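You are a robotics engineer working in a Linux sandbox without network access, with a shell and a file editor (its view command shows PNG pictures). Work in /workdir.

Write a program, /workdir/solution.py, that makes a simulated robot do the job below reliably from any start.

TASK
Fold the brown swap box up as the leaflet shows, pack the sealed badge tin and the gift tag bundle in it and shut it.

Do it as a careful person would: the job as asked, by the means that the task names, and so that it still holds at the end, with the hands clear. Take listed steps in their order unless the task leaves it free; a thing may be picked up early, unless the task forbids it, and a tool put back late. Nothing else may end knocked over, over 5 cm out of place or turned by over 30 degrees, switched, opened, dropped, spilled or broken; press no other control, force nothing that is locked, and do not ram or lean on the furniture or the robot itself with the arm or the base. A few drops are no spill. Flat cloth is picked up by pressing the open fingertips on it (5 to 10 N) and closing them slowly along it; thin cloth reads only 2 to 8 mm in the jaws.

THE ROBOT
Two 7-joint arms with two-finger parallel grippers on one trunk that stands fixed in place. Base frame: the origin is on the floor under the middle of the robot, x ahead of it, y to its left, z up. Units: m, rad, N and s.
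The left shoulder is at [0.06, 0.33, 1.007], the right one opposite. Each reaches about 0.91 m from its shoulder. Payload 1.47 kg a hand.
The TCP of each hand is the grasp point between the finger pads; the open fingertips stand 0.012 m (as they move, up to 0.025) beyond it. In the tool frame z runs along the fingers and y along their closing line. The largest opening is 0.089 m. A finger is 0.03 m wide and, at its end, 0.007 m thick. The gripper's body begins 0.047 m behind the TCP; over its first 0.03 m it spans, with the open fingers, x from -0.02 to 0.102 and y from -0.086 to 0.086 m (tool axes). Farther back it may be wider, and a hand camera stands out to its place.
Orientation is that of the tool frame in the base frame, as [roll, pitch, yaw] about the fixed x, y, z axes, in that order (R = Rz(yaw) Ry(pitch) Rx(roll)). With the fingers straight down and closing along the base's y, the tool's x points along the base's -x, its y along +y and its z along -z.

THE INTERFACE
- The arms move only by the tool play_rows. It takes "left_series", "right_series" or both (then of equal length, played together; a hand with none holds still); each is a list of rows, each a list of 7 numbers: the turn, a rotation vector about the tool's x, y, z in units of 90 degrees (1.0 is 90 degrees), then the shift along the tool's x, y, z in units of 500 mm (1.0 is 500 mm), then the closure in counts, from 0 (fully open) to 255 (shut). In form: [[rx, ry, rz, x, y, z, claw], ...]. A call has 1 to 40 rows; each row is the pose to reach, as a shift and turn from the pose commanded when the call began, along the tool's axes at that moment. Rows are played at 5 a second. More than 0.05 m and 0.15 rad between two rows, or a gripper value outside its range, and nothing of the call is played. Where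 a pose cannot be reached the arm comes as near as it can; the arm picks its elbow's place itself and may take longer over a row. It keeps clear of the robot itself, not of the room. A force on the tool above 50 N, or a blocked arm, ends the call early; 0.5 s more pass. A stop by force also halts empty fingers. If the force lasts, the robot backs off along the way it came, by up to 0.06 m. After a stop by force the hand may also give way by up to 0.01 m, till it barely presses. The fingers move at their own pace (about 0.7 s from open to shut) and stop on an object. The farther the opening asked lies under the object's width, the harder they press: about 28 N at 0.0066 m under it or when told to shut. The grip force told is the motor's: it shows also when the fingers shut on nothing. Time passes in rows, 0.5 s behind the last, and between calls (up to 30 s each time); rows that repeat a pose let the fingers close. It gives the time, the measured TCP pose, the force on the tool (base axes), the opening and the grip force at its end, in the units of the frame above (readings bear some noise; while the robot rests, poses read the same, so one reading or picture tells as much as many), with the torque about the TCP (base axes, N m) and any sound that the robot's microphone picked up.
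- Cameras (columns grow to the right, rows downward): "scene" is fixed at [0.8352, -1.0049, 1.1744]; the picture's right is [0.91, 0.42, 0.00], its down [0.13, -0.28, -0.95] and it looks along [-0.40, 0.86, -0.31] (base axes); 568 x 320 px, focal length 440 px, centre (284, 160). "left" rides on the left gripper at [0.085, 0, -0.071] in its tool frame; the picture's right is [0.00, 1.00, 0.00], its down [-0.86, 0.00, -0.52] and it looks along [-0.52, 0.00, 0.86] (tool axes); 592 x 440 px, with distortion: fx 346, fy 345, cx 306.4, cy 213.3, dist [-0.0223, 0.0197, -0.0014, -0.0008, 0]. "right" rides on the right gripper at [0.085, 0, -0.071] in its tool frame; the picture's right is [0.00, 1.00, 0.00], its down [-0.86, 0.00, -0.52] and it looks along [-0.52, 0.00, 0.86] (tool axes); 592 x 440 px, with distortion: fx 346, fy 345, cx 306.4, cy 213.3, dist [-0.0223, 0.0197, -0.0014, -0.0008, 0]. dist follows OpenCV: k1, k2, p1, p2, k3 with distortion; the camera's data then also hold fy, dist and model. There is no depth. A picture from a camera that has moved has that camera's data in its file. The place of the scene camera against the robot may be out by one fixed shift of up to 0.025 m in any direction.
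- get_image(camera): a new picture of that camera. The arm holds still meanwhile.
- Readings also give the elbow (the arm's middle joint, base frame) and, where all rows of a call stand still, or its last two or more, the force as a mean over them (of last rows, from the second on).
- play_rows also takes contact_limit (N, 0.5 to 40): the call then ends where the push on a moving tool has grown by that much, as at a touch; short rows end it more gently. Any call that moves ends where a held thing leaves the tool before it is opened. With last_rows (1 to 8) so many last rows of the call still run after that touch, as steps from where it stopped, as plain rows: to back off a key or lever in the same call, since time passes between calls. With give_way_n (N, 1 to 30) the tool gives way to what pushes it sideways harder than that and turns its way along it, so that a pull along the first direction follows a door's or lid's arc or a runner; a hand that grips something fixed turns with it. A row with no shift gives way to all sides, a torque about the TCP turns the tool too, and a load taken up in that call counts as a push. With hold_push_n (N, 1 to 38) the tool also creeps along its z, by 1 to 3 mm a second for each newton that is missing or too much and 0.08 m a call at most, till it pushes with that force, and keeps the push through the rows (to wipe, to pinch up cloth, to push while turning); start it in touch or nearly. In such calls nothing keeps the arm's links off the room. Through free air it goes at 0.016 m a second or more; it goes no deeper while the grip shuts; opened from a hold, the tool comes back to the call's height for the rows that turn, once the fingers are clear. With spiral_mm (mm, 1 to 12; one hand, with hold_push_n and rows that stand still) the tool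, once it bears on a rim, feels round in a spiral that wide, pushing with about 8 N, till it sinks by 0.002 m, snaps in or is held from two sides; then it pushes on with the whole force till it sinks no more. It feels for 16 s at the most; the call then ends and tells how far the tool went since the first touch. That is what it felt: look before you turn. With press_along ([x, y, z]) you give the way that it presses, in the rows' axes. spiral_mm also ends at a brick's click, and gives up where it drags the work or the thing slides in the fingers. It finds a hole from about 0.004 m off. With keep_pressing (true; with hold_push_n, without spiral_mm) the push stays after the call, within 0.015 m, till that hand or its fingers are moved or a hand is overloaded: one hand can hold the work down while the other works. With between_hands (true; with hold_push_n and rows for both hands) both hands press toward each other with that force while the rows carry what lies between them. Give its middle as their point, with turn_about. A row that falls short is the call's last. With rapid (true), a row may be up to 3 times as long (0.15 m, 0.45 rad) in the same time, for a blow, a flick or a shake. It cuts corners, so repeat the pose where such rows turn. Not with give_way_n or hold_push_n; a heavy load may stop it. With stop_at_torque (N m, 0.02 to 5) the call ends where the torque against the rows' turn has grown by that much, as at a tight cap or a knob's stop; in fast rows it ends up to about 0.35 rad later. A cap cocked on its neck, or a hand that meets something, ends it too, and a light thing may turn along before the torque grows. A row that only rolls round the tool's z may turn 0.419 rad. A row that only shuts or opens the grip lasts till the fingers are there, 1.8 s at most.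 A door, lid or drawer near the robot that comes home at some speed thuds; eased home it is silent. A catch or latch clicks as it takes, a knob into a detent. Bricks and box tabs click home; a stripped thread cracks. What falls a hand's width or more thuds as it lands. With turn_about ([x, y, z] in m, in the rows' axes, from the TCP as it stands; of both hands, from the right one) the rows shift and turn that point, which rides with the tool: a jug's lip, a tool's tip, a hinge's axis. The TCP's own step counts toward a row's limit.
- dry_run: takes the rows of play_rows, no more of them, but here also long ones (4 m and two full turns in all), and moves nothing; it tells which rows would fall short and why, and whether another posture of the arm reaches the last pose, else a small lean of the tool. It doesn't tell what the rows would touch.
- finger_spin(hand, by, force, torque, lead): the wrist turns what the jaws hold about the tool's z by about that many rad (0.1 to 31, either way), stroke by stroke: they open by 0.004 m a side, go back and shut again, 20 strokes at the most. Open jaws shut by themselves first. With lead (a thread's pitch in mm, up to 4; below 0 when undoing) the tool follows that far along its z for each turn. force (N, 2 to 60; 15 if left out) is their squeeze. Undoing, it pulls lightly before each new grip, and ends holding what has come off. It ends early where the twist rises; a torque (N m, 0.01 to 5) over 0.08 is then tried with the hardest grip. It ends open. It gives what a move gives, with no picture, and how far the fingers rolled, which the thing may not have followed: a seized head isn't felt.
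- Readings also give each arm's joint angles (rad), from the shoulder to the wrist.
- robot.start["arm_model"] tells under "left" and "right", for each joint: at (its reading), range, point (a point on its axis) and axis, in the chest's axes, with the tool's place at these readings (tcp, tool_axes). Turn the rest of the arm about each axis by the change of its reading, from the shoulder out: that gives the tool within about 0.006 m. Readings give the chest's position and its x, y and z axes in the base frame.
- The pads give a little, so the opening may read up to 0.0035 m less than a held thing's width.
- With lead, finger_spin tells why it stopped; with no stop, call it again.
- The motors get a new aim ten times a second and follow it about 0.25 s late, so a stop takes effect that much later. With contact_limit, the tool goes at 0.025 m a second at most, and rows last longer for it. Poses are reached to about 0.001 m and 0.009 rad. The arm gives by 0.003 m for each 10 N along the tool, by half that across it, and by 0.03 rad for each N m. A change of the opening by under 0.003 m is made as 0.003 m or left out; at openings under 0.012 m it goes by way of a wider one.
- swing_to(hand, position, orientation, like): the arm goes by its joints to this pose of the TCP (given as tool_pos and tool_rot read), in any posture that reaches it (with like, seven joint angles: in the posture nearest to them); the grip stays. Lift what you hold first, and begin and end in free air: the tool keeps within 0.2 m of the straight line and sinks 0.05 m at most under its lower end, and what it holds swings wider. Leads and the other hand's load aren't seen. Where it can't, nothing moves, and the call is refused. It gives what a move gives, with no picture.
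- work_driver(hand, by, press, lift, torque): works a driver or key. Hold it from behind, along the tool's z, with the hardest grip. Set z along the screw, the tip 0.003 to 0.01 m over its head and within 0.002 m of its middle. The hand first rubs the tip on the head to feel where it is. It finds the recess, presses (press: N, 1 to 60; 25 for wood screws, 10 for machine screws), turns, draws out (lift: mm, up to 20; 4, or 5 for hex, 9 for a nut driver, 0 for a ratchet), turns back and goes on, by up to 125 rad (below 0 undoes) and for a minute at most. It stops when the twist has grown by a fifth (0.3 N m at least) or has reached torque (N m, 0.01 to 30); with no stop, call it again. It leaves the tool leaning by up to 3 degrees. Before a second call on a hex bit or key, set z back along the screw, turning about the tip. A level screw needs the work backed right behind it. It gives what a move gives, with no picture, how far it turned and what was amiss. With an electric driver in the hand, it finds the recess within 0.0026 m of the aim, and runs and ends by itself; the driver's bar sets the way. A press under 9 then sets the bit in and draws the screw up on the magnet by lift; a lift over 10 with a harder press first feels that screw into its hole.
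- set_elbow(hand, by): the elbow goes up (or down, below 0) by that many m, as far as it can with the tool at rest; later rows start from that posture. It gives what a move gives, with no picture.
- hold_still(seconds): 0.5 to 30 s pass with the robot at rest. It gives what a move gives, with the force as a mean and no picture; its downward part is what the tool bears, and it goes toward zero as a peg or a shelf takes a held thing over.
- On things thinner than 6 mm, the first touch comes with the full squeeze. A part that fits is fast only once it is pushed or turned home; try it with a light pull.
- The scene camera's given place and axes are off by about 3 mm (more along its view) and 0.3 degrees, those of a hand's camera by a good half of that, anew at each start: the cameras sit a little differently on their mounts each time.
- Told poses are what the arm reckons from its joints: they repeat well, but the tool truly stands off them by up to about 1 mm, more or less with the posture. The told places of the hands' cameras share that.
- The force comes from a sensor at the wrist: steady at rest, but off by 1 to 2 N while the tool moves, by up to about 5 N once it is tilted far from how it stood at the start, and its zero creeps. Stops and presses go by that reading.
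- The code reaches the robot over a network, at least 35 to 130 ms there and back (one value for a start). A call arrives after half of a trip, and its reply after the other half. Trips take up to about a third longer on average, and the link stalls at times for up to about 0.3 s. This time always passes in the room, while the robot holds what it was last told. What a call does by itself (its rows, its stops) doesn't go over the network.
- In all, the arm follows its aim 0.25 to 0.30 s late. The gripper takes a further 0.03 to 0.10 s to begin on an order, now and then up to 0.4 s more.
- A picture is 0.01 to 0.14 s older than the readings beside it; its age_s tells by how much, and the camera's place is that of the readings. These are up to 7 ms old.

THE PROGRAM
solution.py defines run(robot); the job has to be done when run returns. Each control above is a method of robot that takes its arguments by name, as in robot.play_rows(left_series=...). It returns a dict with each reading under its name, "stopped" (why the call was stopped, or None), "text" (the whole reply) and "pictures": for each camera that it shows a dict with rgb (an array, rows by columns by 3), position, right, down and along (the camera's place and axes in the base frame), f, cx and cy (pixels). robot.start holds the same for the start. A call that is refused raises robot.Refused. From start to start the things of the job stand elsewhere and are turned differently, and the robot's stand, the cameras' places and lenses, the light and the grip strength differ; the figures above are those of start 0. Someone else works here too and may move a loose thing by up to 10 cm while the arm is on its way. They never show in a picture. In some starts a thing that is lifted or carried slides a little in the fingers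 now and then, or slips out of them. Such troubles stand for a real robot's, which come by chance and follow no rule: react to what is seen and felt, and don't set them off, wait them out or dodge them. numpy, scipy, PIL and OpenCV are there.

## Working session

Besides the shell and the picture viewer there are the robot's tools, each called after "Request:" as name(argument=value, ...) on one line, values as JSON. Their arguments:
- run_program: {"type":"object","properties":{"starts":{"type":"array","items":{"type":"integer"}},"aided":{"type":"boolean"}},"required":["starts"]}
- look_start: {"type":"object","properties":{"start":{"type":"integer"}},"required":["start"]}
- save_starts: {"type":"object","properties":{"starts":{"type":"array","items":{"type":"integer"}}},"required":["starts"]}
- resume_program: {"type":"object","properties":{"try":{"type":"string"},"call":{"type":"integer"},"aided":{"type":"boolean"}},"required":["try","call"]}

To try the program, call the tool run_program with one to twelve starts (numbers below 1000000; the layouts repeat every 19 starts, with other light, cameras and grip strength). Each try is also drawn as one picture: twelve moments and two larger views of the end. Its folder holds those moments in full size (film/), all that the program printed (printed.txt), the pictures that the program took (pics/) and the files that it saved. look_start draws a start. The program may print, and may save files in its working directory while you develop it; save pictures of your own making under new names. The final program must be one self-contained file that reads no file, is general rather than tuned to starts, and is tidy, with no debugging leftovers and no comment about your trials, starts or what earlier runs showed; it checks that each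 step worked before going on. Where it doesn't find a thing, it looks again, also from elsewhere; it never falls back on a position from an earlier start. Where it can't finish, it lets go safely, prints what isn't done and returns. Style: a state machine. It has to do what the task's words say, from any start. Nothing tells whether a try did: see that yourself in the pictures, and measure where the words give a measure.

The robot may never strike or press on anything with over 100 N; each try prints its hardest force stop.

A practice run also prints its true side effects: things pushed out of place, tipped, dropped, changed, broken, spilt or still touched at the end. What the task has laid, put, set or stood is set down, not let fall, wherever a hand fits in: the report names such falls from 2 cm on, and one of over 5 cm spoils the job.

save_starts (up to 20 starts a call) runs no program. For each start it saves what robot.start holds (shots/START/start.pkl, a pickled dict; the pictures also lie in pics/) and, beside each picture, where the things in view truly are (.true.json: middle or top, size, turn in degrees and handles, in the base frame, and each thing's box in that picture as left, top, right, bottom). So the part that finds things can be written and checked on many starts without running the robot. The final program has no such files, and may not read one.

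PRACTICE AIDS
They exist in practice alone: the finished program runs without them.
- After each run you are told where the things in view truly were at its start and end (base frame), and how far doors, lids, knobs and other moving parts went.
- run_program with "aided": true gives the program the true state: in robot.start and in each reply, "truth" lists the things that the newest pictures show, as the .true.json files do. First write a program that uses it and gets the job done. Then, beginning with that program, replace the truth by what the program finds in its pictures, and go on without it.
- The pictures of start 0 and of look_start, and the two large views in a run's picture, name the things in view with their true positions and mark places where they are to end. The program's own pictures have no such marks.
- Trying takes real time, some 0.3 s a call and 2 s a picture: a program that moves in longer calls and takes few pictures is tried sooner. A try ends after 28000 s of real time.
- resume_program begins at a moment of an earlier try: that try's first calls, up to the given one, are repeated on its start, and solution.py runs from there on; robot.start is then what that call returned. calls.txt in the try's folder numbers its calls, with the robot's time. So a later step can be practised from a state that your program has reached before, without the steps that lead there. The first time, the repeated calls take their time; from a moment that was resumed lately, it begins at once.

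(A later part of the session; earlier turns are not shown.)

Request:
run_program(starts=[49,50,51,52,53,35,36,28,23,25], aided=true)

```text
start 49: the program ran to its end; ended at 1170 s after 580 calls; force stops 0; side effects: none; picture: runs/090_start49/film.png
truly, at the start (base frame, m): brown swap box middle [0.553, -0.003, 0.737], turned -34.0 degrees; sealed badge tin middle [0.75, -0.042, 0.743], turned -16.0 degrees; brown swap box inside top [0.554, -0.002, 0.738], turned -34.0 degrees; gift tag bundle middle [0.578, 0.239, 0.746], turned 163.0 degrees; brown swap box inner wall middle [0.47, -0.125, 0.737], turned to -0.0 degrees (shut 90.0, open 0.0); brown swap box wall top middle [0.484, -0.105, 0.737], turned to -0.0 degrees (shut 90.0, open 0.0); brown swap box front wall middle [0.498, -0.085, 0.737], turned to -0.0 degrees (shut 90.0, open 0.0); brown swap box left front ear middle [0.416, -0.031, 0.737], turned to -0.0 degrees (shut 90.0, open 0.0); tape measure case middle [0.319, 0.007, 0.771], turned -30.0 degrees; brown swap box right front ear middle [0.577, -0.142, 0.736], turned to 0.0 degrees (shut 90.0, open 0.0); brown swap box left lid wing middle [0.59, 0.207, 0.736], turned to -0.0 degrees (shut 90.0, open 0.0); brown swap box left back ear middle [0.528, 0.132, 0.737], turned to 0.0 degrees (shut 90.0, open 0.0); brown swap box left side middle [0.472, 0.052, 0.737], turned to -0.0 degrees (shut 90.0, open 0.0); brown swap box right side middle [0.634, -0.059, 0.736], turned to 0.0 degrees (shut 90.0, open 0.0); brown swap box lid middle [0.661, 0.154, 0.737], turned to -0.0 degrees (shut 90.0, open 0.0); brown swap box back wall middle [0.609, 0.078, 0.737], turned to -0.0 degrees (shut 90.0, open 0.0)
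truly, at the end (base frame, m): brown swap box middle [0.591, -0.036, 0.736], turned 14.0 degrees; brown swap box inside top [0.591, -0.035, 0.738], turned 14.0 degrees
truly, parts that move: brown swap box inner wall turns from 90 (shut) to 0 (open) degrees: -0 at the start, -0 to 117.9 on the way, 92.2 at the end; brown swap box wall top turns from 90 (shut) to 0 (open) degrees: -0 at the start, -0.7 to 87.6 on the way, 86.8 at the end; brown swap box front wall turns from 90 (shut) to 0 (open) degrees: -0 at the start, -0.1 to 90.8 on the way, 89.3 at the end; brown swap box left front ear turns from 90 (shut) to 0 (open) degrees: -0 at the start, -17.8 to 91 on the way, 89.5 at the end; brown swap box right front ear turns from 90 (shut) to 0 (open) degrees: 0 at the start, -7.9 to 91 on the way, 89.5 at the end; brown swap box left lid wing turns from 90 (shut) to 0 (open) degrees: -0 at the start, -0 to 172 on the way, 93.9 at the end; brown swap box left back ear turns from 90 (shut) to 0 (open) degrees: 0 at the start, -17.7 to 93.5 on the way, 89.5 at the end; brown swap box left side turns from 90 (shut) to 0 (open) degrees: -0 at the start, -0 to 142.8 on the way, 89.3 at the end
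The box is folded, packed and shut.

start 50: the program ran to its end; ended at 1226 s after 617 calls; force stops 0; side effects: none; picture: runs/090_start50/film.png
truly, at the start (base frame, m): brown swap box middle [0.512, 0.02, 0.736], turned -29.0 degrees; sealed badge tin middle [0.753, 0.079, 0.743], turned 176.0 degrees; brown swap box inside top [0.513, 0.022, 0.738], turned -29.0 degrees; gift tag bundle middle [0.495, 0.319, 0.743], turned -7.0 degrees; brown swap box inner wall middle [0.44, -0.109, 0.736], turned to 0.0 degrees (shut 90.0, open 0.0); brown swap box wall top middle [0.452, -0.087, 0.736], turned to 0.0 degrees (shut 90.0, open 0.0); brown swap box front wall middle [0.464, -0.065, 0.736], turned to -0.0 degrees (shut 90.0, open 0.0); brown swap box right front ear middle [0.549, -0.115, 0.736], turned to -0.0 degrees (shut 90.0, open 0.0); brown swap box left front ear middle [0.378, -0.02, 0.736], turned to -0.0 degrees (shut 90.0, open 0.0); brown swap box right side middle [0.598, -0.027, 0.736], turned to 0.0 degrees (shut 90.0, open 0.0); brown swap box left lid wing middle [0.529, 0.233, 0.736], turned to 0.0 degrees (shut 90.0, open 0.0); brown swap box left side middle [0.426, 0.068, 0.736], turned to 0.0 degrees (shut 90.0, open 0.0); tape measure case middle [0.319, 0.077, 0.771], turned -30.0 degrees; brown swap box left back ear middle [0.474, 0.153, 0.736], turned to 0.0 degrees (shut 90.0, open 0.0); brown swap box lid flap middle [0.648, 0.265, 0.736], turned to 0.0 degrees (shut 90.0, open 0.0); brown swap box lid middle [0.605, 0.188, 0.736], turned to 0.0 degrees (shut 90.0, open 0.0)
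truly, at the end (base frame, m): brown swap box inside top [0.545, 0.072, 0.738], turned 15.0 degrees
truly, parts that move: brown swap box inner wall turns from 90 (shut) to 0 (open) degrees: 0 at the start, 0 to 123.6 on the way, 93.4 at the end; brown swap box wall top turns from 90 (shut) to 0 (open) degrees: 0 at the start, 0 to 87.1 on the way, 85.6 at the end; brown swap box front wall turns from 90 (shut) to 0 (open) degrees: -0 at the start, -0.1 to 90.7 on the way, 89.3 at the end; brown swap box right front ear turns from 90 (shut) to 0 (open) degrees: -0 at the start, -7.8 to 90.9 on the way, 89.5 at the end; brown swap box left front ear turns from 90 (shut) to 0 (open) degrees: -0 at the start, -15 to 90.9 on the way, 89.5 at the end; brown swap box right side turns from 90 (shut) to 0 (open) degrees: 0 at the start, 0 to 138.9 on the way, 89.2 at the end; brown swap box left lid wing turns from 90 (shut) to 0 (open) degrees: 0 at the start, 0 to 165.3 on the way, 90.5 at the end; brown swap box left side turns from 90 (shut) to 0 (open) degrees: 0 at the start, 0 to 142.4 on the way, 89.2 at the end
The box is folded, packed and shut.

start 51: the program ran to its end; ended at 1267 s after 635 calls; force stops 0; side effects: none; picture: runs/090_start51/film.png
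truly, at the start (base frame, m): brown swap box middle [0.641, 0.015, 0.737], turned 176.0 degrees; sealed badge tin middle [0.695, 0.259, 0.743], turned 95.0 degrees; brown swap box inside top [0.64, 0.014, 0.738], turned 176.0 degrees; gift tag bundle middle [0.509, 0.197, 0.743], turned 151.0 degrees; tape measure case middle [0.389, 0.007, 0.771], turned -30.0 degrees; brown swap box right back ear middle [0.536, -0.074, 0.737], turned to 0.0 degrees (shut 90.0, open 0.0); brown swap box right lid wing middle [0.538, -0.171, 0.737], turned to 0.0 degrees (shut 90.0, open 0.0); brown swap box right side middle [0.543, 0.023, 0.737], turned to -0.0 degrees (shut 90.0, open 0.0); brown swap box back wall middle [0.633, -0.083, 0.737], turned to 0.0 degrees (shut 90.0, open 0.0); brown swap box lid middle [0.626, -0.175, 0.737], turned to 0.0 degrees (shut 90.0, open 0.0); brown swap box right front ear middle [0.551, 0.123, 0.737], turned to -0.0 degrees (shut 90.0, open 0.0); brown swap box inner wall middle [0.652, 0.163, 0.737], turned to 0.0 degrees (shut 90.0, open 0.0); brown swap box lid flap middle [0.619, -0.264, 0.737], turned to 0.1 degrees (shut 90.0, open 0.0); brown swap box wall top middle [0.65, 0.138, 0.737], turned to -0.0 degrees (shut 90.0, open 0.0); brown swap box front wall middle [0.648, 0.113, 0.737], turned to -0.2 degrees (shut 90.0, open 0.0); brown swap box left lid wing middle [0.714, -0.185, 0.737], turned to 0.0 degrees (shut 90.0, open 0.0)
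truly, at the end (base frame, m): brown swap box inside top [0.595, -0.009, 0.738], turned 179.0 degrees
truly, parts that move: brown swap box right back ear turns from 90 (shut) to 0 (open) degrees: 0 at the start, -17.5 to 91.3 on the way, 89.4 at the end; brown swap box right lid wing turns from 90 (shut) to 0 (open) degrees: 0 at the start, 0 to 172 on the way, 93.3 at the end; brown swap box right side turns from 90 (shut) to 0 (open) degrees: -0 at the start, -0 to 142.7 on the way, 89.2 at the end; brown swap box back wall turns from 90 (shut) to 0 (open) degrees: 0 at the start, -1.4 to 90.6 on the way, 87.2 at the end; brown swap box lid turns from 90 (shut) to 0 (open) degrees: 0 at the start, -0.5 to 93.9 on the way, 93.9 at the end; brown swap box right front ear turns from 90 (shut) to 0 (open) degrees: -0 at the start, -17.5 to 90.8 on the way, 89.5 at the end; brown swap box inner wall turns from 90 (shut) to 0 (open) degrees: 0 at the start, 0 to 135.5 on the way, 94 at the end; brown swap box lid flap turns from 90 (shut) to 0 (open) degrees: 0.1 at the start, -2 to 98.2 on the way, 85.6 at the end
Trying to fold the left side up: stopped in row 8 (left hand): the held thing left the tool; the commanded pos
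Trying to pack the tags: stopped in row 5 (left hand): the held thing left the tool; the commanded pose is now
The box is folded, packed and shut.

start 52: the program ran to its end; ended at 1279 s after 659 calls; force stops 0; side effects: none; picture: runs/090_start52/film.png
truly, at the start (base frame, m): brown swap box middle [0.633, 0.0, 0.737], turned 178.0 degrees; sealed badge tin middle [0.812, -0.084, 0.743], turned 93.0 degrees; brown swap box inside top [0.633, -0.002, 0.738], turned 178.0 degrees; gift tag bundle middle [0.508, 0.161, 0.743], turned 152.0 degrees; tape measure case middle [0.354, -0.099, 0.771], turned -30.0 degrees; brown swap box right lid wing middle [0.539, -0.191, 0.737], turned to 0.0 degrees (shut 90.0, open 0.0); brown swap box right back ear middle [0.533, -0.095, 0.737], turned to 0.0 degrees (shut 90.0, open 0.0); brown swap box right front ear middle [0.539, 0.103, 0.737], turned to -0.0 degrees (shut 90.0, open 0.0); brown swap box right side middle [0.535, 0.003, 0.737], turned to -0.0 degrees (shut 90.0, open 0.0); brown swap box lid middle [0.627, -0.191, 0.737], turned to 0.0 degrees (shut 90.0, open 0.0); brown swap box back wall middle [0.63, -0.098, 0.737], turned to 0.0 degrees (shut 90.0, open 0.0); brown swap box inner wall middle [0.638, 0.147, 0.737], turned to 0.0 degrees (shut 90.0, open 0.0); brown swap box wall top middle [0.637, 0.123, 0.737], turned to -0.0 degrees (shut 90.0, open 0.0); brown swap box lid flap middle [0.625, -0.28, 0.737], turned to 0.1 degrees (shut 90.0, open 0.0); brown swap box front wall middle [0.637, 0.098, 0.737], turned to -0.2 degrees (shut 90.0, open 0.0); brown swap box left lid wing middle [0.716, -0.197, 0.737], turned to 0.0 degrees (shut 90.0, open 0.0)
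truly, at the end (base frame, m): brown swap box inside top [0.648, -0.08, 0.738], turned 174.0 degrees
truly, parts that move: brown swap box right lid wing turns from 90 (shut) to 0 (open) degrees: 0 at the start, -0.4 to 166.3 on the way, 91.4 at the end; brown swap box right back ear turns from 90 (shut) to 0 (open) degrees: 0 at the start, -22.9 to 91.1 on the way, 89.4 at the end; brown swap box right front ear turns from 90 (shut) to 0 (open) degrees: -0 at the start, -22.9 to 90.9 on the way, 89.5 at the end; brown swap box right side turns from 90 (shut) to 0 (open) degrees: -0 at the start, -0 to 144.9 on the way, 89.3 at the end; brown swap box lid turns from 90 (shut) to 0 (open) degrees: 0 at the start, -0.7 to 93.5 on the way, 93.5 at the end; brown swap box back wall turns from 90 (shut) to 0 (open) degrees: 0 at the start, -1.5 to 90.6 on the way, 88 at the end; brown swap box inner wall turns from 90 (shut) to 0 (open) degrees: 0 at the start, 0 to 134.2 on the way, 93.9 at the end; brown swap box wall top turns from 90 (shut) to 0 (open) degrees: -0 at the start, -1 to 86.2 on the way, 85.1 at the end
The box is folded, packed and shut.

start 53: the program ran to its end; ended at 1173 s after 582 calls; force stops 0; side effects: none; picture: runs/090_start53/film.png
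truly, at the start (base frame, m): brown swap box middle [0.533, -0.06, 0.736], turned -35.0 degrees; sealed badge tin middle [0.76, -0.134, 0.743], turned -151.0 degrees; brown swap box inside top [0.534, -0.059, 0.738], turned -35.0 degrees; gift tag bundle middle [0.398, 0.138, 0.743], turned -39.0 degrees; brown swap box inner wall middle [0.449, -0.181, 0.736], turned to 0.0 degrees (shut 90.0, open 0.0); brown swap box wall top middle [0.463, -0.161, 0.736], turned to 0.0 degrees (shut 90.0, open 0.0); brown swap box right front ear middle [0.556, -0.198, 0.736], turned to -0.0 degrees (shut 90.0, open 0.0); brown swap box front wall middle [0.477, -0.141, 0.736], turned to -0.0 degrees (shut 90.0, open 0.0); brown swap box left back ear middle [0.509, 0.076, 0.736], turned to 0.0 degrees (shut 90.0, open 0.0); brown swap box left lid wing middle [0.572, 0.15, 0.736], turned to 0.0 degrees (shut 90.0, open 0.0); tape measure case middle [0.319, 0.007, 0.771], turned -30.0 degrees; brown swap box left front ear middle [0.396, -0.086, 0.736], turned to -0.0 degrees (shut 90.0, open 0.0); brown swap box left side middle [0.453, -0.004, 0.736], turned to 0.0 degrees (shut 90.0, open 0.0); brown swap box right side middle [0.614, -0.116, 0.736], turned to 0.0 degrees (shut 90.0, open 0.0); brown swap box back wall middle [0.59, 0.021, 0.736], turned to -0.0 degrees (shut 90.0, open 0.0); brown swap box lid middle [0.643, 0.097, 0.736], turned to 0.0 degrees (shut 90.0, open 0.0)
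truly, at the end (base frame, m): brown swap box middle [0.564, -0.187, 0.736], turned 5.0 degrees; brown swap box inside top [0.564, -0.185, 0.738], turned 5.0 degrees
truly, parts that move: brown swap box inner wall turns from 90 (shut) to 0 (open) degrees: 0 at the start, 0 to 114.9 on the way, 91.7 at the end; brown swap box wall top turns from 90 (shut) to 0 (open) degrees: 0 at the start, -0.3 to 87.7 on the way, 87.4 at the end; brown swap box right front ear turns from 90 (shut) to 0 (open) degrees: -0 at the start, -8.5 to 91 on the way, 89.5 at the end; brown swap box front wall turns from 90 (shut) to 0 (open) degrees: -0 at the start, -0.1 to 90.7 on the way, 89.3 at the end; brown swap box left back ear turns from 90 (shut) to 0 (open) degrees: 0 at the start, -20.7 to 96.3 on the way, 89.4 at the end; brown swap box left lid wing turns from 90 (shut) to 0 (open) degrees: 0 at the start, -0.3 to 172 on the way, 93.2 at the end; brown swap box left front ear turns from 90 (shut) to 0 (open) degrees: -0 at the start, -20.7 to 91 on the way, 89.5 at the end; brown swap box left side turns from 90 (shut) to 0 (open) degrees: 0 at the start, 0 to 144.1 on the way, 89.4 at the end
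The box is folded, packed and shut.

start 35: the program ran to its end; ended at 1576 s after 793 calls; force stops 1, the hardest at 50 N; side effects: none; picture: runs/090_start35/film.png
truly, at the start (base frame, m): brown swap box middle [0.438, -0.284, 0.737], turned -169.0 degrees; sealed badge tin middle [0.686, -0.62, 0.743], turned 162.0 degrees; brown swap box inside top [0.438, -0.285, 0.738], turned -169.0 degrees; gift tag bundle middle [0.619, -0.182, 0.743], turned -92.0 degrees; brown swap box inner wall middle [0.41, -0.138, 0.737], turned to 0.0 degrees (shut 90.0, open 0.0); brown swap box right lid wing middle [0.388, -0.491, 0.737], turned to 0.0 degrees (shut 90.0, open 0.0); brown swap box wall top middle [0.415, -0.163, 0.737], turned to -0.0 degrees (shut 90.0, open 0.0); brown swap box right back ear middle [0.36, -0.398, 0.737], turned to 0.0 degrees (shut 90.0, open 0.0); brown swap box front wall middle [0.419, -0.187, 0.737], turned to -0.2 degrees (shut 90.0, open 0.0); brown swap box lid middle [0.474, -0.471, 0.737], turned to 0.0 degrees (shut 90.0, open 0.0); felt pen middle [0.544, -0.716, 0.86], turned -91.0 degrees; tape measure case middle [0.28, -0.221, 0.771], turned -75.0 degrees; brown swap box back wall middle [0.456, -0.38, 0.737], turned to 0.0 degrees (shut 90.0, open 0.0); brown swap box left front ear middle [0.515, -0.167, 0.737], turned to -0.0 degrees (shut 90.0, open 0.0); brown swap box right front ear middle [0.323, -0.203, 0.737], turned to -0.0 degrees (shut 90.0, open 0.0); brown swap box lid flap middle [0.49, -0.558, 0.737], turned to 0.1 degrees (shut 90.0, open 0.0)
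truly, at the end (base frame, m): brown swap box middle [0.558, -0.197, 0.736], turned 166.0 degrees; brown swap box inside top [0.557, -0.199, 0.738], turned 166.0 degrees; felt pen middle [0.547, -0.715, 0.86], turned -93.0 degrees; felt pen middle [0.536, -0.766, 0.86], turned -92.0 degrees; felt pen middle [0.599, -0.725, 0.86], turned -92.0 degrees; black caddy cup middle [0.568, -0.746, 0.827], turned -92.0 degrees; felt pen middle [0.588, -0.777, 0.86], turned -93.0 degrees; tape measure case middle [0.28, -0.221, 0.771], turned -75.0 degrees
truly, parts that move: brown swap box inner wall turns from 90 (shut) to 0 (open) degrees: 0 at the start, 0 to 138.2 on the way, 94.8 at the end; brown swap box right lid wing turns from 90 (shut) to 0 (open) degrees: 0 at the start, -0.2 to 164.8 on the way, 90.6 at the end; brown swap box wall top turns from 90 (shut) to 0 (open) degrees: -0 at the start, -1.3 to 86.3 on the way, 84.3 at the end; brown swap box right back ear turns from 90 (shut) to 0 (open) degrees: 0 at the start, -16.5 to 104.8 on the way, 89.4 at the end; brown swap box front wall turns from 90 (shut) to 0 (open) degrees: -0.2 at the start, -0.2 to 90.7 on the way, 89.3 at the end; brown swap box lid turns from 90 (shut) to 0 (open) degrees: 0 at the start, -0.6 to 95 on the way, 95 at the end; brown swap box back wall turns from 90 (shut) to 0 (open) degrees: 0 at the start, -1.5 to 90.6 on the way, 87.6 at the end; brown swap box left front ear turns from 90 (shut) to 0 (open) degrees: -0 at the start, -9.3 to 90.9 on the way, 89.5 at the end
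The try to roll the inner wall in did not hold.
Trying to roll the inner wall in: stopped in row 3 (right hand): the force on the tool passed its limit at 50 
The box is folded, packed and shut.

start 36: the program ran to its end; ended at 1270 s after 638 calls; force stops 0; side effects: none; picture: runs/090_start36/film.png
truly, at the start (base frame, m): brown swap box middle [0.581, 0.003, 0.736], turned -32.0 degrees; sealed badge tin middle [0.861, 0.02, 0.743], turned -51.0 degrees; brown swap box inside top [0.582, 0.004, 0.738], turned -32.0 degrees; gift tag bundle middle [0.425, 0.154, 0.743], turned -167.0 degrees; brown swap box inner wall middle [0.502, -0.122, 0.736], turned to 0.0 degrees (shut 90.0, open 0.0); brown swap box wall top middle [0.515, -0.101, 0.736], turned to 0.0 degrees (shut 90.0, open 0.0); brown swap box front wall middle [0.528, -0.08, 0.736], turned to -0.0 degrees (shut 90.0, open 0.0); brown swap box left front ear middle [0.444, -0.029, 0.736], turned to -0.0 degrees (shut 90.0, open 0.0); tape measure case middle [0.319, 0.077, 0.771], turned -30.0 degrees; brown swap box left back ear middle [0.551, 0.138, 0.736], turned to 0.0 degrees (shut 90.0, open 0.0); brown swap box right front ear middle [0.61, -0.134, 0.736], turned to -0.0 degrees (shut 90.0, open 0.0); brown swap box left side middle [0.498, 0.056, 0.736], turned to 0.0 degrees (shut 90.0, open 0.0); brown swap box left lid wing middle [0.61, 0.214, 0.736], turned to 0.0 degrees (shut 90.0, open 0.0); brown swap box back wall middle [0.634, 0.086, 0.736], turned to -0.0 degrees (shut 90.0, open 0.0); brown swap box right side middle [0.664, -0.05, 0.736], turned to 0.0 degrees (shut 90.0, open 0.0); brown swap box lid middle [0.683, 0.165, 0.736], turned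 to 0.0 degrees (shut 90.0, open 0.0)
truly, at the end (base frame, m): brown swap box inside top [0.47, 0.09, 0.738], turned 8.0 degrees
truly, parts that move: brown swap box inner wall turns from 90 (shut) to 0 (open) degrees: 0 at the start, 0 to 128.1 on the way, 94.2 at the end; brown swap box wall top turns from 90 (shut) to 0 (open) degrees: 0 at the start, 0 to 86.4 on the way, 84.8 at the end; brown swap box front wall turns from 90 (shut) to 0 (open) degrees: -0 at the start, -0.1 to 90.7 on the way, 89.3 at the end; brown swap box left front ear turns from 90 (shut) to 0 (open) degrees: -0 at the start, -14.9 to 90.9 on the way, 89.5 at the end; brown swap box left back ear turns from 90 (shut) to 0 (open) degrees: 0 at the start, -14.9 to 93.2 on the way, 89.4 at the end; brown swap box right front ear turns from 90 (shut) to 0 (open) degrees: -0 at the start, -6.1 to 90.9 on the way, 89.5 at the end; brown swap box left side turns from 90 (shut) to 0 (open) degrees: 0 at the start, 0 to 142.4 on the way, 89.4 at the end; brown swap box left lid wing turns from 90 (shut) to 0 (open) degrees: 0 at the start, 0 to 164.7 on the way, 89.8 at the end
The box is folded, packed and shut.

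start 28: the program ran to its end; ended at 1328 s after 662 calls; force stops 0; side effects: none; picture: runs/090_start28/film.png
truly, at the start (base frame, m): brown swap box middle [0.412, -0.348, 0.736], turned -119.0 degrees; sealed badge tin middle [0.675, -0.509, 0.746], turned 61.0 degrees; brown swap box inside top [0.413, -0.349, 0.738], turned -119.0 degrees; gift tag bundle middle [0.469, -0.156, 0.743], turned -70.0 degrees; felt pen middle [0.544, -0.616, 0.86], turned -90.0 degrees; felt pen middle [0.535, -0.668, 0.86], turned -90.0 degrees; felt pen middle [0.596, -0.626, 0.86], turned -90.0 degrees; brown swap box right back ear middle [0.45, -0.481, 0.736], turned to 0.0 degrees (shut 90.0, open 0.0); brown swap box right side middle [0.364, -0.434, 0.736], turned to 0.0 degrees (shut 90.0, open 0.0); black caddy cup middle [0.565, -0.647, 0.827], turned -90.0 degrees; felt pen middle [0.587, -0.677, 0.86], turned -90.0 degrees; brown swap box right lid wing middle [0.539, -0.519, 0.737], turned to -0.0 degrees (shut 90.0, open 0.0); brown swap box back wall middle [0.498, -0.395, 0.736], turned to -0.0 degrees (shut 90.0, open 0.0); felt pen middle [0.651, -0.645, 0.86], turned -90.0 degrees; brown swap box right front ear middle [0.276, -0.386, 0.737], turned to 0.0 degrees (shut 90.0, open 0.0); tape measure case middle [0.28, -0.121, 0.771], turned -75.0 degrees
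truly, at the end (base frame, m): brown swap box inside top [0.546, -0.176, 0.738], turned 161.0 degrees; turning tool caddy basket middle [0.604, -0.714, 0.804], turned to -0.0 degrees (shut 0.0, open 360.0)
truly, parts that move: brown swap box right back ear turns from 90 (shut) to 0 (open) degrees: 0 at the start, -16.2 to 98.1 on the way, 89.4 at the end; brown swap box right side turns from 90 (shut) to 0 (open) degrees: 0 at the start, 0 to 142.7 on the way, 90.3 at the end; brown swap box right lid wing turns from 90 (shut) to 0 (open) degrees: -0 at the start, -0 to 170 on the way, 93.8 at the end; brown swap box back wall turns from 90 (shut) to 0 (open) degrees: -0 at the start, -1.5 to 90.6 on the way, 87.9 at the end; brown swap box right front ear turns from 90 (shut) to 0 (open) degrees: 0 at the start, -16.2 to 90.7 on the way, 89.5 at the end; brown swap box lid turns from 90 (shut) to 0 (open) degrees: 0 at the start, -0.6 to 94.3 on the way, 94.3 at the end; brown swap box left side turns from 90 (shut) to 0 (open) degrees: 0 at the start, 0 to 141.3 on the way, 89.4 at the end; brown swap box left back ear turns from 90 (shut) to 0 (open) degrees: 0 at the start, -12.7 to 93 on the way, 89.4 at the end
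The box is folded, packed and shut.

start 23: the program ran to its end; ended at 1357 s after 682 calls; force stops 0; side effects: none; picture: runs/090_start23/film.png
truly, at the start (base frame, m): brown swap box middle [0.5, -0.249, 0.737], turned 116.0 degrees; sealed badge tin middle [0.474, -0.531, 0.743], turned 149.0 degrees; brown swap box inside top [0.499, -0.25, 0.738], turned 116.0 degrees; gift tag bundle middle [0.523, -0.057, 0.743], turned 17.0 degrees; felt pen middle [0.544, -0.616, 0.86], turned -90.0 degrees; felt pen middle [0.535, -0.668, 0.86], turned -90.0 degrees; brown swap box right front ear middle [0.547, -0.117, 0.737], turned to -0.0 degrees (shut 90.0, open 0.0); brown swap box right side middle [0.457, -0.161, 0.737], turned to -0.0 degrees (shut 90.0, open 0.0); felt pen middle [0.596, -0.626, 0.86], turned -90.0 degrees; tape measure case middle [0.28, -0.121, 0.771], turned -75.0 degrees; felt pen middle [0.587, -0.677, 0.86], turned -90.0 degrees; black caddy cup middle [0.565, -0.647, 0.827], turned -90.0 degrees; brown swap box left lid wing middle [0.365, -0.414, 0.737], turned to 0.0 degrees (shut 90.0, open 0.0); brown swap box right back ear middle [0.369, -0.204, 0.737], turned to 0.0 degrees (shut 90.0, open 0.0); brown swap box front wall middle [0.588, -0.206, 0.737], turned to -0.2 degrees (shut 90.0, open 0.0); felt pen middle [0.651, -0.645, 0.86], turned -90.0 degrees
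truly, at the end (base frame, m): brown swap box inside top [0.546, -0.113, 0.738], turned 168.0 degrees; felt pen middle [0.544, -0.616, 0.86], turned -90.0 degrees; felt pen middle [0.535, -0.668, 0.86], turned -90.0 degrees; felt pen middle [0.596, -0.626, 0.86], turned -90.0 degrees; black caddy cup middle [0.565, -0.647, 0.827], turned -90.0 degrees; felt pen middle [0.587, -0.677, 0.86], turned -90.0 degrees; black caddy cup middle [0.537, -0.753, 0.827], turned -90.0 degrees; felt pen middle [0.651, -0.645, 0.86], turned -90.0 degrees; turning tool caddy basket middle [0.604, -0.714, 0.804], turned to -0.0 degrees (shut 0.0, open 360.0)
truly, parts that move: brown swap box right front ear turns from 90 (shut) to 0 (open) degrees: -0 at the start, -12.7 to 90.9 on the way, 89.5 at the end; brown swap box right side turns from 90 (shut) to 0 (open) degrees: -0 at the start, -0 to 141.3 on the way, 89.6 at the end; brown swap box left lid wing turns from 90 (shut) to 0 (open) degrees: 0 at the start, 0 to 172 on the way, 95.1 at the end; brown swap box right back ear turns from 90 (shut) to 0 (open) degrees: 0 at the start, -12.7 to 94.5 on the way, 89.4 at the end; brown swap box front wall turns from 90 (shut) to 0 (open) degrees: -0.2 at the start, -0.2 to 90.7 on the way, 89.3 at the end; brown swap box left back ear turns from 90 (shut) to 0 (open) degrees: 0 at the start, -9.2 to 90.1 on the way, 89.4 at the end; brown swap box lid turns from 90 (shut) to 0 (open) degrees: 0 at the start, -0.8 to 94.2 on the way, 94.2 at the end; brown swap box lid flap turns from 90 (shut) to 0 (open) degrees: 0.1 at the start, -1.2 to 96 on the way, 85.6 at the end
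The box is folded, packed and shut.

start 25: the program ran to its end; ended at 1191 s after 601 calls; force stops 0; side effects: none; picture: runs/090_start25/film.png
truly, at the start (base frame, m): brown swap box middle [0.553, -0.165, 0.737], turned -148.0 degrees; sealed badge tin middle [0.821, -0.133, 0.743], turned -95.0 degrees; brown swap box inside top [0.554, -0.166, 0.738], turned -148.0 degrees; gift tag bundle middle [0.563, 0.135, 0.743], turned 98.0 degrees; brown swap box inner wall middle [0.475, -0.039, 0.737], turned to 0.0 degrees (shut 90.0, open 0.0); brown swap box wall top middle [0.488, -0.06, 0.737], turned to -0.0 degrees (shut 90.0, open 0.0); brown swap box left front ear middle [0.584, -0.028, 0.737], turned to -0.0 degrees (shut 90.0, open 0.0); tape measure case middle [0.354, -0.099, 0.771], turned -30.0 degrees; brown swap box front wall middle [0.501, -0.081, 0.737], turned to -0.2 degrees (shut 90.0, open 0.0); brown swap box right side middle [0.47, -0.216, 0.737], turned to -0.0 degrees (shut 90.0, open 0.0); brown swap box right front ear middle [0.417, -0.131, 0.737], turned to -0.0 degrees (shut 90.0, open 0.0); brown swap box right back ear middle [0.521, -0.299, 0.737], turned to 0.0 degrees (shut 90.0, open 0.0); brown swap box back wall middle [0.605, -0.248, 0.737], turned to 0.0 degrees (shut 90.0, open 0.0); brown swap box left side middle [0.637, -0.113, 0.737], turned to -0.0 degrees (shut 90.0, open 0.0); box leaflet middle [0.809, 0.23, 0.859], turned -38.0 degrees; brown swap box right lid wing middle [0.581, -0.376, 0.737], turned to 0.0 degrees (shut 90.0, open 0.0)
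truly, at the end (base frame, m): brown swap box inside top [0.605, -0.101, 0.738], turned 166.0 degrees
truly, parts that move: brown swap box inner wall turns from 90 (shut) to 0 (open) degrees: 0 at the start, 0 to 120.6 on the way, 92.7 at the end; brown swap box wall top turns from 90 (shut) to 0 (open) degrees: -0 at the start, -0 to 87.1 on the way, 86.3 at the end; brown swap box left front ear turns from 90 (shut) to 0 (open) degrees: -0 at the start, -8.1 to 93.2 on the way, 89.5 at the end; brown swap box front wall turns from 90 (shut) to 0 (open) degrees: -0.2 at the start, -0.2 to 90.8 on the way, 89.3 at the end; brown swap box right side turns from 90 (shut) to 0 (open) degrees: -0 at the start, -0 to 140.3 on the way, 89.4 at the end; brown swap box right front ear turns from 90 (shut) to 0 (open) degrees: -0 at the start, -10.9 to 91 on the way, 89.5 at the end; brown swap box right back ear turns from 90 (shut) to 0 (open) degrees: 0 at the start, -10.9 to 94.3 on the way, 89.5 at the end; brown swap box back wall turns from 90 (shut) to 0 (open) degrees: 0 at the start, -1.5 to 90.6 on the way, 87.2 at the end
Trying to pack the tags: the fingers missed the tags
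The box is folded, packed and shut.
```

```bash
cd /workdir; grep final runs/090_*/log.txt | cut -c1-260; cat dev/build.sh; wc -l dev/src/*.py
```

```text
runs/090_start23/log.txt:[682] final S-=90 S+=90 FE-=90 FE+=90 BE-=89 BE+=89 FW=89 WT=85 IW=94 BW=88 LID=94 W-=95 W+=94 FL=86 t=1357
runs/090_start25/log.txt:[601] final S-=89 S+=89 FE-=90 FE+=90 BE-=90 BE+=90 FW=89 WT=86 IW=93 BW=87 LID=94 W-=92 W+=90 FL=85 t=1190
runs/090_start28/log.txt:[662] final S-=89 S+=90 FE-=90 FE+=90 BE-=89 BE+=89 FW=89 WT=85 IW=94 BW=88 LID=94 W-=95 W+=94 FL=85 t=1328
runs/090_start35/log.txt:[793] final S-=90 S+=90 FE-=90 FE+=90 BE-=89 BE+=89 FW=89 WT=84 IW=95 BW=88 LID=95 W-=94 W+=91 FL=84 t=1576
runs/090_start36/log.txt:[638] final S-=89 S+=89 FE-=90 FE+=90 BE-=89 BE+=89 FW=89 WT=85 IW=94 BW=88 LID=94 W-=90 W+=93 FL=86 t=1270
runs/090_start49/log.txt:[580] final S-=89 S+=89 FE-=90 FE+=90 BE-=90 BE+=90 FW=89 WT=87 IW=92 BW=89 LID=93 W-=94 W+=95 FL=87 t=1170
runs/090_start50/log.txt:[617] final S-=89 S+=89 FE-=90 FE+=90 BE-=89 BE+=89 FW=89 WT=86 IW=93 BW=87 LID=94 W-=90 W+=94 FL=86 t=1226
runs/090_start51/log.txt:[635] final S-=89 S+=89 FE-=90 FE+=90 BE-=89 BE+=89 FW=89 WT=85 IW=94 BW=87 LID=94 W-=93 W+=93 FL=86 t=1267
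runs/090_start52/log.txt:[659] final S-=89 S+=89 FE-=90 FE+=90 BE-=89 BE+=89 FW=89 WT=85 IW=94 BW=88 LID=94 W-=92 W+=91 FL=86 t=1279
runs/090_start53/log.txt:[582] final S-=89 S+=89 FE-=90 FE+=90 BE-=89 BE+=89 FW=89 WT=87 IW=92 BW=88 LID=94 W-=93 W+=94 FL=86 t=1173
#!/bin/bash
# build.sh [debug]
cd /workdir/dev
cat src/p*.py > ../solution.py
[ "$1" = debug ] && cat debug.py >> ../solution.py
python3 -m py_compile ../solution.py && wc -l ../solution.py
    74 dev/src/p0_head.py
   106 dev/src/p1_box.py
   243 dev/src/p2_vision.py
   136 dev/src/p3_room.py
   230 dev/src/p4_arm.py
   156 dev/src/p5_plan.py
   456 dev/src/p6_moves.py
   416 dev/src/p7_bench.py
   460 dev/src/p8_job.py
  2277 total
```

```bash
cd /workdir; cat runs/090_start35/log.txt | cut -c1-220 | head -150
```

```text
[14] survey m=0.98 (0.438,-0.283,191) [-0.1 -0.4]
[14]   transfer tags right tilt 0 cost 6.5 [ 0.62  -0.182] 269 -> [ 0.66  -0.175] 270 (0s)
[18]     sight ([-1.0, 1.0], 0, 2)
[20]     sight ([0.0, -0.0], 0, 1)
[24]     sight ([0.0, 0.0], 0, 1)
[29]     done
[36]   see r10+l11 m=0.97 err(-0.4,-1.1,-0.2)
[36]   drag (0.438,-0.282,191) -> (0.465,-0.305,187)
[57]   see l12+r13 m=0.98 err(-0.2,-1.2,-0.2)
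[57] == fold the left side up  t=111
[66]   see r15 m=0.99 err(-0.4,-0.6,-0.2)
[78]     edge S-=29 off(-4,-3,2)
[82]   see r16 m=0.86 err(-0.3,0.1,-0.2) S- 21/29
[87]     r sweep [-4, 0, 10] S-=140 FE-=-9 BE-=-9
[88]     r return [0, 0, -1] S-=71 FE-=-0 BE-=-1
[99]   see l17+r18 m=0.87 err(-0.2,-1.0,-0.1) S- 72/71
[99]   slide (0.462,-0.306,186) -> (0.495,-0.290,236)
[102]    agreement 0.87
[106]     pinch 2.7 
[116]   see r20+l21 m=0.95 err(-0.5,-0.9,-0.2)
[116] == fold the right side up  t=232
[124]   see r23 m=0.97 err(-0.4,-0.9,-0.4)
[136]     edge S+=25 off(1,-2,-1)
[140]   see r24 m=0.97 err(0.2,-0.5,-0.3)
[145]     r sweep [7, -3, 13] S+=143 FE+=-16 BE+=-16
[146]     r return [0, 0, 0] S+=72 FE+=-5 BE+=-5
[157]   see l25+r26 m=0.93 err(0.4,-0.6,-0.2) S+ 74/72
[157]   slide (0.497,-0.290,237) -> (0.495,-0.305,194)
[164]     pinch 3.2 
[174]   see r28+l29 m=0.82 err(-0.2,-0.2,0.1)
[174] == fold the front ears in  t=351
[174]     cost 8 2l:sweep{room: 3}
[183]   see l31 m=0.91 err(-0.3,-0.9,0.2)
[188]     l sweep [0, 0, -1] S-=63 FE-=81
[194]     l sweep [0, 0, -1] S+=63 FE+=82
[206]   see l32+r33 m=0.86 err(0.2,-0.4,-0.4) FE- 81/81 FE+ 80/82
[206] == fold the back ears in  t=418
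[215]   see r35 m=0.76 err(2.1,-0.9,0.0)
[220]     r sweep [0, 0, 0] BE-=78 off(2,-1,-0)
[221]     r leave [0, 0, 0] off(2,-1,-0)
[226]     r sweep [0, 0, 0] BE+=81 off(2,-2,-0)
[227]     r leave [0, 0, 0] off(2,-2,-0)
[238]   see l36+r37 m=0.94 err(0.4,-0.4,-0.3) BE- 78/78 BE+ 82/81
[238]   slide (0.496,-0.308,195) -> (0.405,-0.290,131)
[241]    agreement 0.92
[244]     r grip [0, 0, 0] S-=67
[245]     pinch 2.7 
[247]    * right hand out of reach, approached as far as the arm can: row 1 (row 1: the arm can't take that pose from this posture; short by 0.0 m and 0.052 rad)
[255]   see r39+l40 m=0.92 err(0.3,-0.1,-0.2)
[255] == raise the front wall  t=520
[255]     cost 6 1l:touch{reach: 6}
[264]   see l42 m=0.88 err(1.6,1.0,-0.1)
[268]     l touch [1, 0, 0] off(2,2,-0)
[276]     edge IW=43 off(3,0,-1)
[280]   see l43 m=0.75 err(1.3,1.3,-0.5) IW 25/43
[285]     l grip [1, -4, 0] FW=5 WT=3 IW=55 off(1,2,-1)
[286]     pinch 3.2 off(1,2,-1)
[287]     l swing [3, -4, 3] FW=51 WT=-1 IW=30 off(2,2,-1)
[288]     l leave [0, 0, 0] FW=41 IW=33 off(2,2,-1)
[299]   see l44+r45 m=0.82 err(-0.2,0.1,-0.4) FW 38/40 IW 33/33
[299]   slide (0.409,-0.294,136) -> (0.495,-0.200,187)
[302]    agreement 0.82
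[305]     r grip [0, 0, 0] S-=70
[306]     pinch 3.2 
[316]   see r47+l48 m=0.99 err(0.1,-0.2,-0.3)
[316] == roll the inner wall in  t=647
[321]     r down [0, 1, 4] S-=88 S+=89 BE-=86 BE+=94
[322]     press 10 dz -3.4 Fz 8 S-=92 S+=92 FE-=88 FE+=88
[324]   see l50 m=0.99 err(0.5,0.9,-0.2) FE+ 81/88
[329]     l raise [0, -2, 0] FW=88 WT=2 IW=44
[330]     l bend [3, -6, 16] BE+=97 FW=91 WT=21 IW=78
[331]     l leave [0, 0, -1] FW=50 WT=7 IW=43
[335]   see l51 m=0.98 err(-0.4,1.2,0.1) S+ 92/79 BE+ 90/102 FW 45/50 WT 24/7 IW 31/43
[340]     l roll [2, -1, 8] S+=80 FE+=91 BE+=105 FW=91 WT=14 IW=99
[341]     l pinch [6, -1, 22] IW=110
[342]    !! stopped in row 2 (right hand): the held thing left the tool; the commanded pose is now the measured one
[344]     r over [0, 0, 0] S-=85 S+=85 BE-=78 BE+=81 IW=122 off(-1,-2,0)
[345]     r down [6, 2, 13] off(-1,-2,0)
[346]     press 28 dz 4.3 Fz 28 IW=125
[347]     l tight [-4, 0, -2] WT=19
[348]     l loose [3, -3, 3] WT=15 IW=120
[351]     l tight [1, -2, 3] WT=18 IW=124
[352]     press 8 dz 1.3 Fz 8 IW=128
[354]     l loose [-1, 0, 1] WT=15 IW=122
[356]     press 8 dz 1.4 Fz 8 IW=128 off(1,-2,1)
[357]     press 28 dz -1.5 Fz 28 WT=19 off(2,-1,1)
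[358]     l loose [2, -3, 3] WT=16 IW=120 off(2,-1,1)
[359]     l tight [3, 0, 2] off(2,-1,1)
[360]     press 8 dz 1.7 Fz 8 IW=126 off(2,-1,1)
[361]     press 28 dz -1.7 Fz 27 WT=18 off(2,-1,1)
[362]     l loose [-1, -1, 1] IW=120 off(2,-1,1)
[363]     l tight [-1, 2, 1] off(2,-1,1)
[364]     press 8 dz 1.7 Fz 8 IW=126 off(2,-1,1)
[366]     l loose [3, -2, 2] IW=118 off(2,-1,1)
[379]   see l52+r53 m=0.94 err(-1.1,-1.1,-0.3) FE- 91/81 FE+ 90/82 WT 86/7 IW 94/76
The try to roll the inner wall in did not hold.
[379] == roll the inner wall in  t=770
[381]    agreement 0.91
[383]     r down [0, 1, 4] S-=88 S+=89 FE+=86 BE-=85 BE+=93 FW=51 WT=7 IW=76
[384]     press 10 dz -2.7 Fz 8 S-=92 S+=92
[386]   see l55 m=0.93 err(-1.2,0.2,-0.5) FW 42/51 WT 86/7 IW 94/76
[391]     l roll [0, -1, 2] FE+=90 FW=90 WT=12 IW=115
[392]     l pinch [2, -2, 11] WT=16 IW=138
[394]     r over [0, 0, 0] BE-=78 BE+=81 WT=21
[395]     r down [5, 2, 11] 
[396]     press 28 dz 4.1 Fz 28 WT=27 IW=133
[397]     l tight [1, -1, 8] WT=34
[398]     l loose [0, 1, 0] WT=37 IW=129
[399]     l tight [0, -2, 0] WT=53 IW=124
[400]     l loose [1, -3, 1] S-=88 S+=88 WT=66 IW=102
[401]    !! stopped in row 3 (right hand): the force on the tool passed its limit at 50 N (the readings are from after the stop); the commanded pose is 
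Trying to roll the inner wall in: stopped in row 3 (right hand): the force on the tool passed its limit at 50 N (the readings are from after the stop); the commanded pose is now the measured one
[401] == recover WT=72 IW=108
[414]   see l56+r57 m=0.99 err(-0.2,-1.0,-0.2)
[414] == roll the inner wall in  t=833
[417]    agreement 0.87
[419]     r down [0, 1, 4] S+=90 BE-=85 BE+=95 FW=51 WT=34 IW=74
[420]     press 10 dz -1.8 Fz 8 S-=92
[422]   see l59 m=0.99 err(-0.4,0.8,-0.2) FE- 78/88 FE+ 78/88
[427]     l roll [1, -3, 1] FW=90 WT=40 IW=87
[428]    !! stopped in row 4 (left hand): the held thing left the tool; the commanded pose is now the measured one
[429]     l pinch [1, -1, 3] BE+=98 WT=53 IW=117
[431]     r over [0, 0, 0] S-=87 S+=87 BE-=78 BE+=81
[432]     r down [4, 1, 8] 
[433]     press 28 dz 0.7 Fz 28 WT=72 IW=100
[434]     l tight [-2, -1, -1] IW=107
[435]    * heard: click, click
[435]     l loose [1, -2, -1] WT=82 IW=97
[448]   see l60+r61 m=0.99 err(-0.2,-0.8,0.1)
[448] == press the tabs home  t=894
[455]     press 26 dz -1.0 Fz 25 FE-=91 off(1,-3,0)
[463]   see l63+r64 m=0.95 err(1.0,-0.7,-0.1)
[463]   slide (0.501,-0.206,185) -> (0.510,-0.215,201)
[471]     pinch 2.7 
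[481]   see l66+r67 m=0.94 err(0.7,0.5,-0.1)
[481] == raise the back wall  t=957
[489]     pinch 9.7 
[491]   see r69 m=0.97 err(1.8,-0.2,0.1)
[496]     r sweep [0, 0, 0] BE-=87
[502]     r sweep [0, 0, 0] BE+=88
[510]     r swing [1, 3, 0] BW=91 LID=10 W+=5
[511]     r leave [1, 0, 0] BW=36 LID=0 W+=2
[523]   see l70+r71 m=0.94 err(1.0,0.3,0.3) BW 36/35 LID -1/-0
[523]   transfer tags right tilt 0 cost 5.6 [ 0.659 -0.174] 270 -> [ 0.36  -0.575] 270 (0s)
[527]     sight ([0.0, -0.0], 0, 1)
[529]     sight ([0.0, -0.0], 0, 1)
[533]     sight ([2.0, 1.0], 0, 4)
[538]     done
[545]   see r75+l76 m=0.94 err(1.3,0.5,0.4)
[545]   slide (0.508,-0.217,201) -> (0.540,-0.215,152)
```

```bash
cd /workdir; ls runs/090_start35 | head -40; cat runs/090_start35/log.txt | cut -c1-200 | tail -n +150; cat runs/090_start35/printed.txt | tail -20
```

```text
calls.txt
film
film.png
job_109.pkl
job_116.pkl
job_14.pkl
job_147.pkl
job_157.pkl
job_167.pkl
job_174.pkl
job_196.pkl
job_206.pkl
job_228.pkl
job_238.pkl
job_248.pkl
job_255.pkl
job_289.pkl
job_29.pkl
job_299.pkl
job_309.pkl
job_316.pkl
job_36.pkl
job_369.pkl
job_379.pkl
job_404.pkl
job_414.pkl
job_438.pkl
job_448.pkl
job_456.pkl
job_463.pkl
job_47.pkl
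job_474.pkl
job_481.pkl
job_516.pkl
job_523.pkl
job_538.pkl
job_545.pkl
job_555.pkl
job_562.pkl
job_57.pkl
[545]   slide (0.508,-0.217,201) -> (0.540,-0.215,152)
[552]     pinch 2.7 
[562]   see l78+r79 m=0.99 err(-0.2,0.6,-0.2)
[562] == fold the left wing  t=1114
[572]   see r81 m=0.96 err(-1.0,0.7,-0.4)
[577]     r grip [1, 1, 0] BW=66 LID=3
[578]     pinch 3.2 
[579]     r twist [-3, 1, 2] W-=57
[580]     r leave [0, 1, 0] BW=34
[584]   see r82 m=0.99 err(-0.5,0.5,-0.2)
[589]     r fold [-3, 2, 2] W-=164
[590]     r grip [-2, 0, 2] LID=6 W-=172
[591]     pinch 6.5 
[592]     r leave [0, 1, 0] W-=94
[603]   see l83+r84 m=0.98 err(0.1,0.1,0.4) W- 96/94
[603]   slide (0.541,-0.216,151) -> (0.555,-0.185,180)
[610]     l grip [0, 0, 0] LID=0
[611]     pinch 2.7 
[621]   see l86+r87 m=0.96 err(1.3,-0.3,0.2)
[621] == fold the right wing  t=1240
[631]   see r89 m=0.95 err(0.6,0.4,0.1)
[636]     r grip [0, 2, 1] BW=65 LID=3
[637]     pinch 2.7 
[638]     r twist [2, 2, 2] W+=58
[639]     r leave [0, 1, 0] BW=33
[643]   see r90 m=0.99 err(1.5,0.1,-0.1)
[648]     r fold [4, 2, 2] W+=163 off(3,-1,-1)
[649]     r grip [4, 2, 2] off(4,-1,-1)
[650]     pinch 8.4 off(4,-1,-1)
[651]     r leave [0, 1, 0] BW=36 W+=91 off(4,-1,-1)
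[662]   see l91+r92 m=0.85 err(1.5,0.3,0.2) W+ 91/91
[662]   slide (0.556,-0.187,182) -> (0.555,-0.200,166)
[669]     l grip [0, 0, -1] LID=-0
[670]     pinch 2.7 
[680]   see l94+r95 m=0.88 err(1.6,0.2,0.2)
[680] == fold the flap  t=1364
[687]     press 26 dz -1.3 Fz 26 WT=85 off(4,-1,0)
[689]   see r97 m=0.93 err(0.4,1.3,-0.1)
[695]     pinch 2.7 
[696]     r twist [-1, 2, 1] FL=50
[708]   see l98+r99 m=0.88 err(0.9,-0.2,0.3) LID -1/-0 FL 48/48
[708] == pack the tags  t=1418
[708]   transfer tags right tilt 0 cost 0.4 [ 0.357 -0.573] 90 -> [ 0.527 -0.192] 166 (0s)
[712]     sight ([0.0, -0.0], 0, 2)
[714]     sight ([-0.0, 0.0], 0, 1)
[718]     sight ([-1.0, 4.0], -1, 5)
[723]     done
[730]   see r103+l104 m=0.87 err(1.1,-0.1,0.3)
[730] == pack the tin  t=1454
[730]   transfer tin right tilt 0 cost 1.1 [ 0.685 -0.619] 329 -> [ 0.584 -0.208] 256 (0s)
[735]     sight ([-1.0, -2.0], 0, 1)
[737]     sight ([0.0, -1.0], 0, 0)
[741]     sight ([-2.0, -2.0], 0, 7)
[746]     done
[753]   see r108+l109 m=0.89 err(0.6,-0.3,0.2)
[753] == shut the lid  t=1494
[768]   see r112 m=0.99 err(0.3,0.2,0.8)
[772]     r raise [0, 3, 1] BE-=90 BW=91 LID=29 FL=48
[773]     r lower [1, 2, 2] LID=66
[777]     r poise [-1, 0, 2] LID=73
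[778]     l push [0, -3, 0] FL=98
[779]     r tuck [3, 5, 9] BW=87 LID=88 FL=90
[780]     l leave [1, 0, 0] LID=92 FL=87
[781]     r shut [1, 1, 6] BE+=91 off(1,3,1)
[782]     r leave [0, 0, 0] LID=95 FL=84 off(1,3,1)
[792]   see l113+r114 m=0.95 err(2.7,0.3,0.1) BW 90/88 LID 92/95 FL 84/84
[792] == finish off(3,0,0)
The box is folded, packed and shut.
[793] final S-=90 S+=90 FE-=90 FE+=90 BE-=89 BE+=89 FW=89 WT=84 IW=95 BW=88 LID=95 W-=94 W+=91 FL=84 t=1576
The try to roll the inner wall in did not hold.
Trying to roll the inner wall in: stopped in row 3 (right hand): the force on the tool passed its limit at 50 
The box is folded, packed and shut.
```

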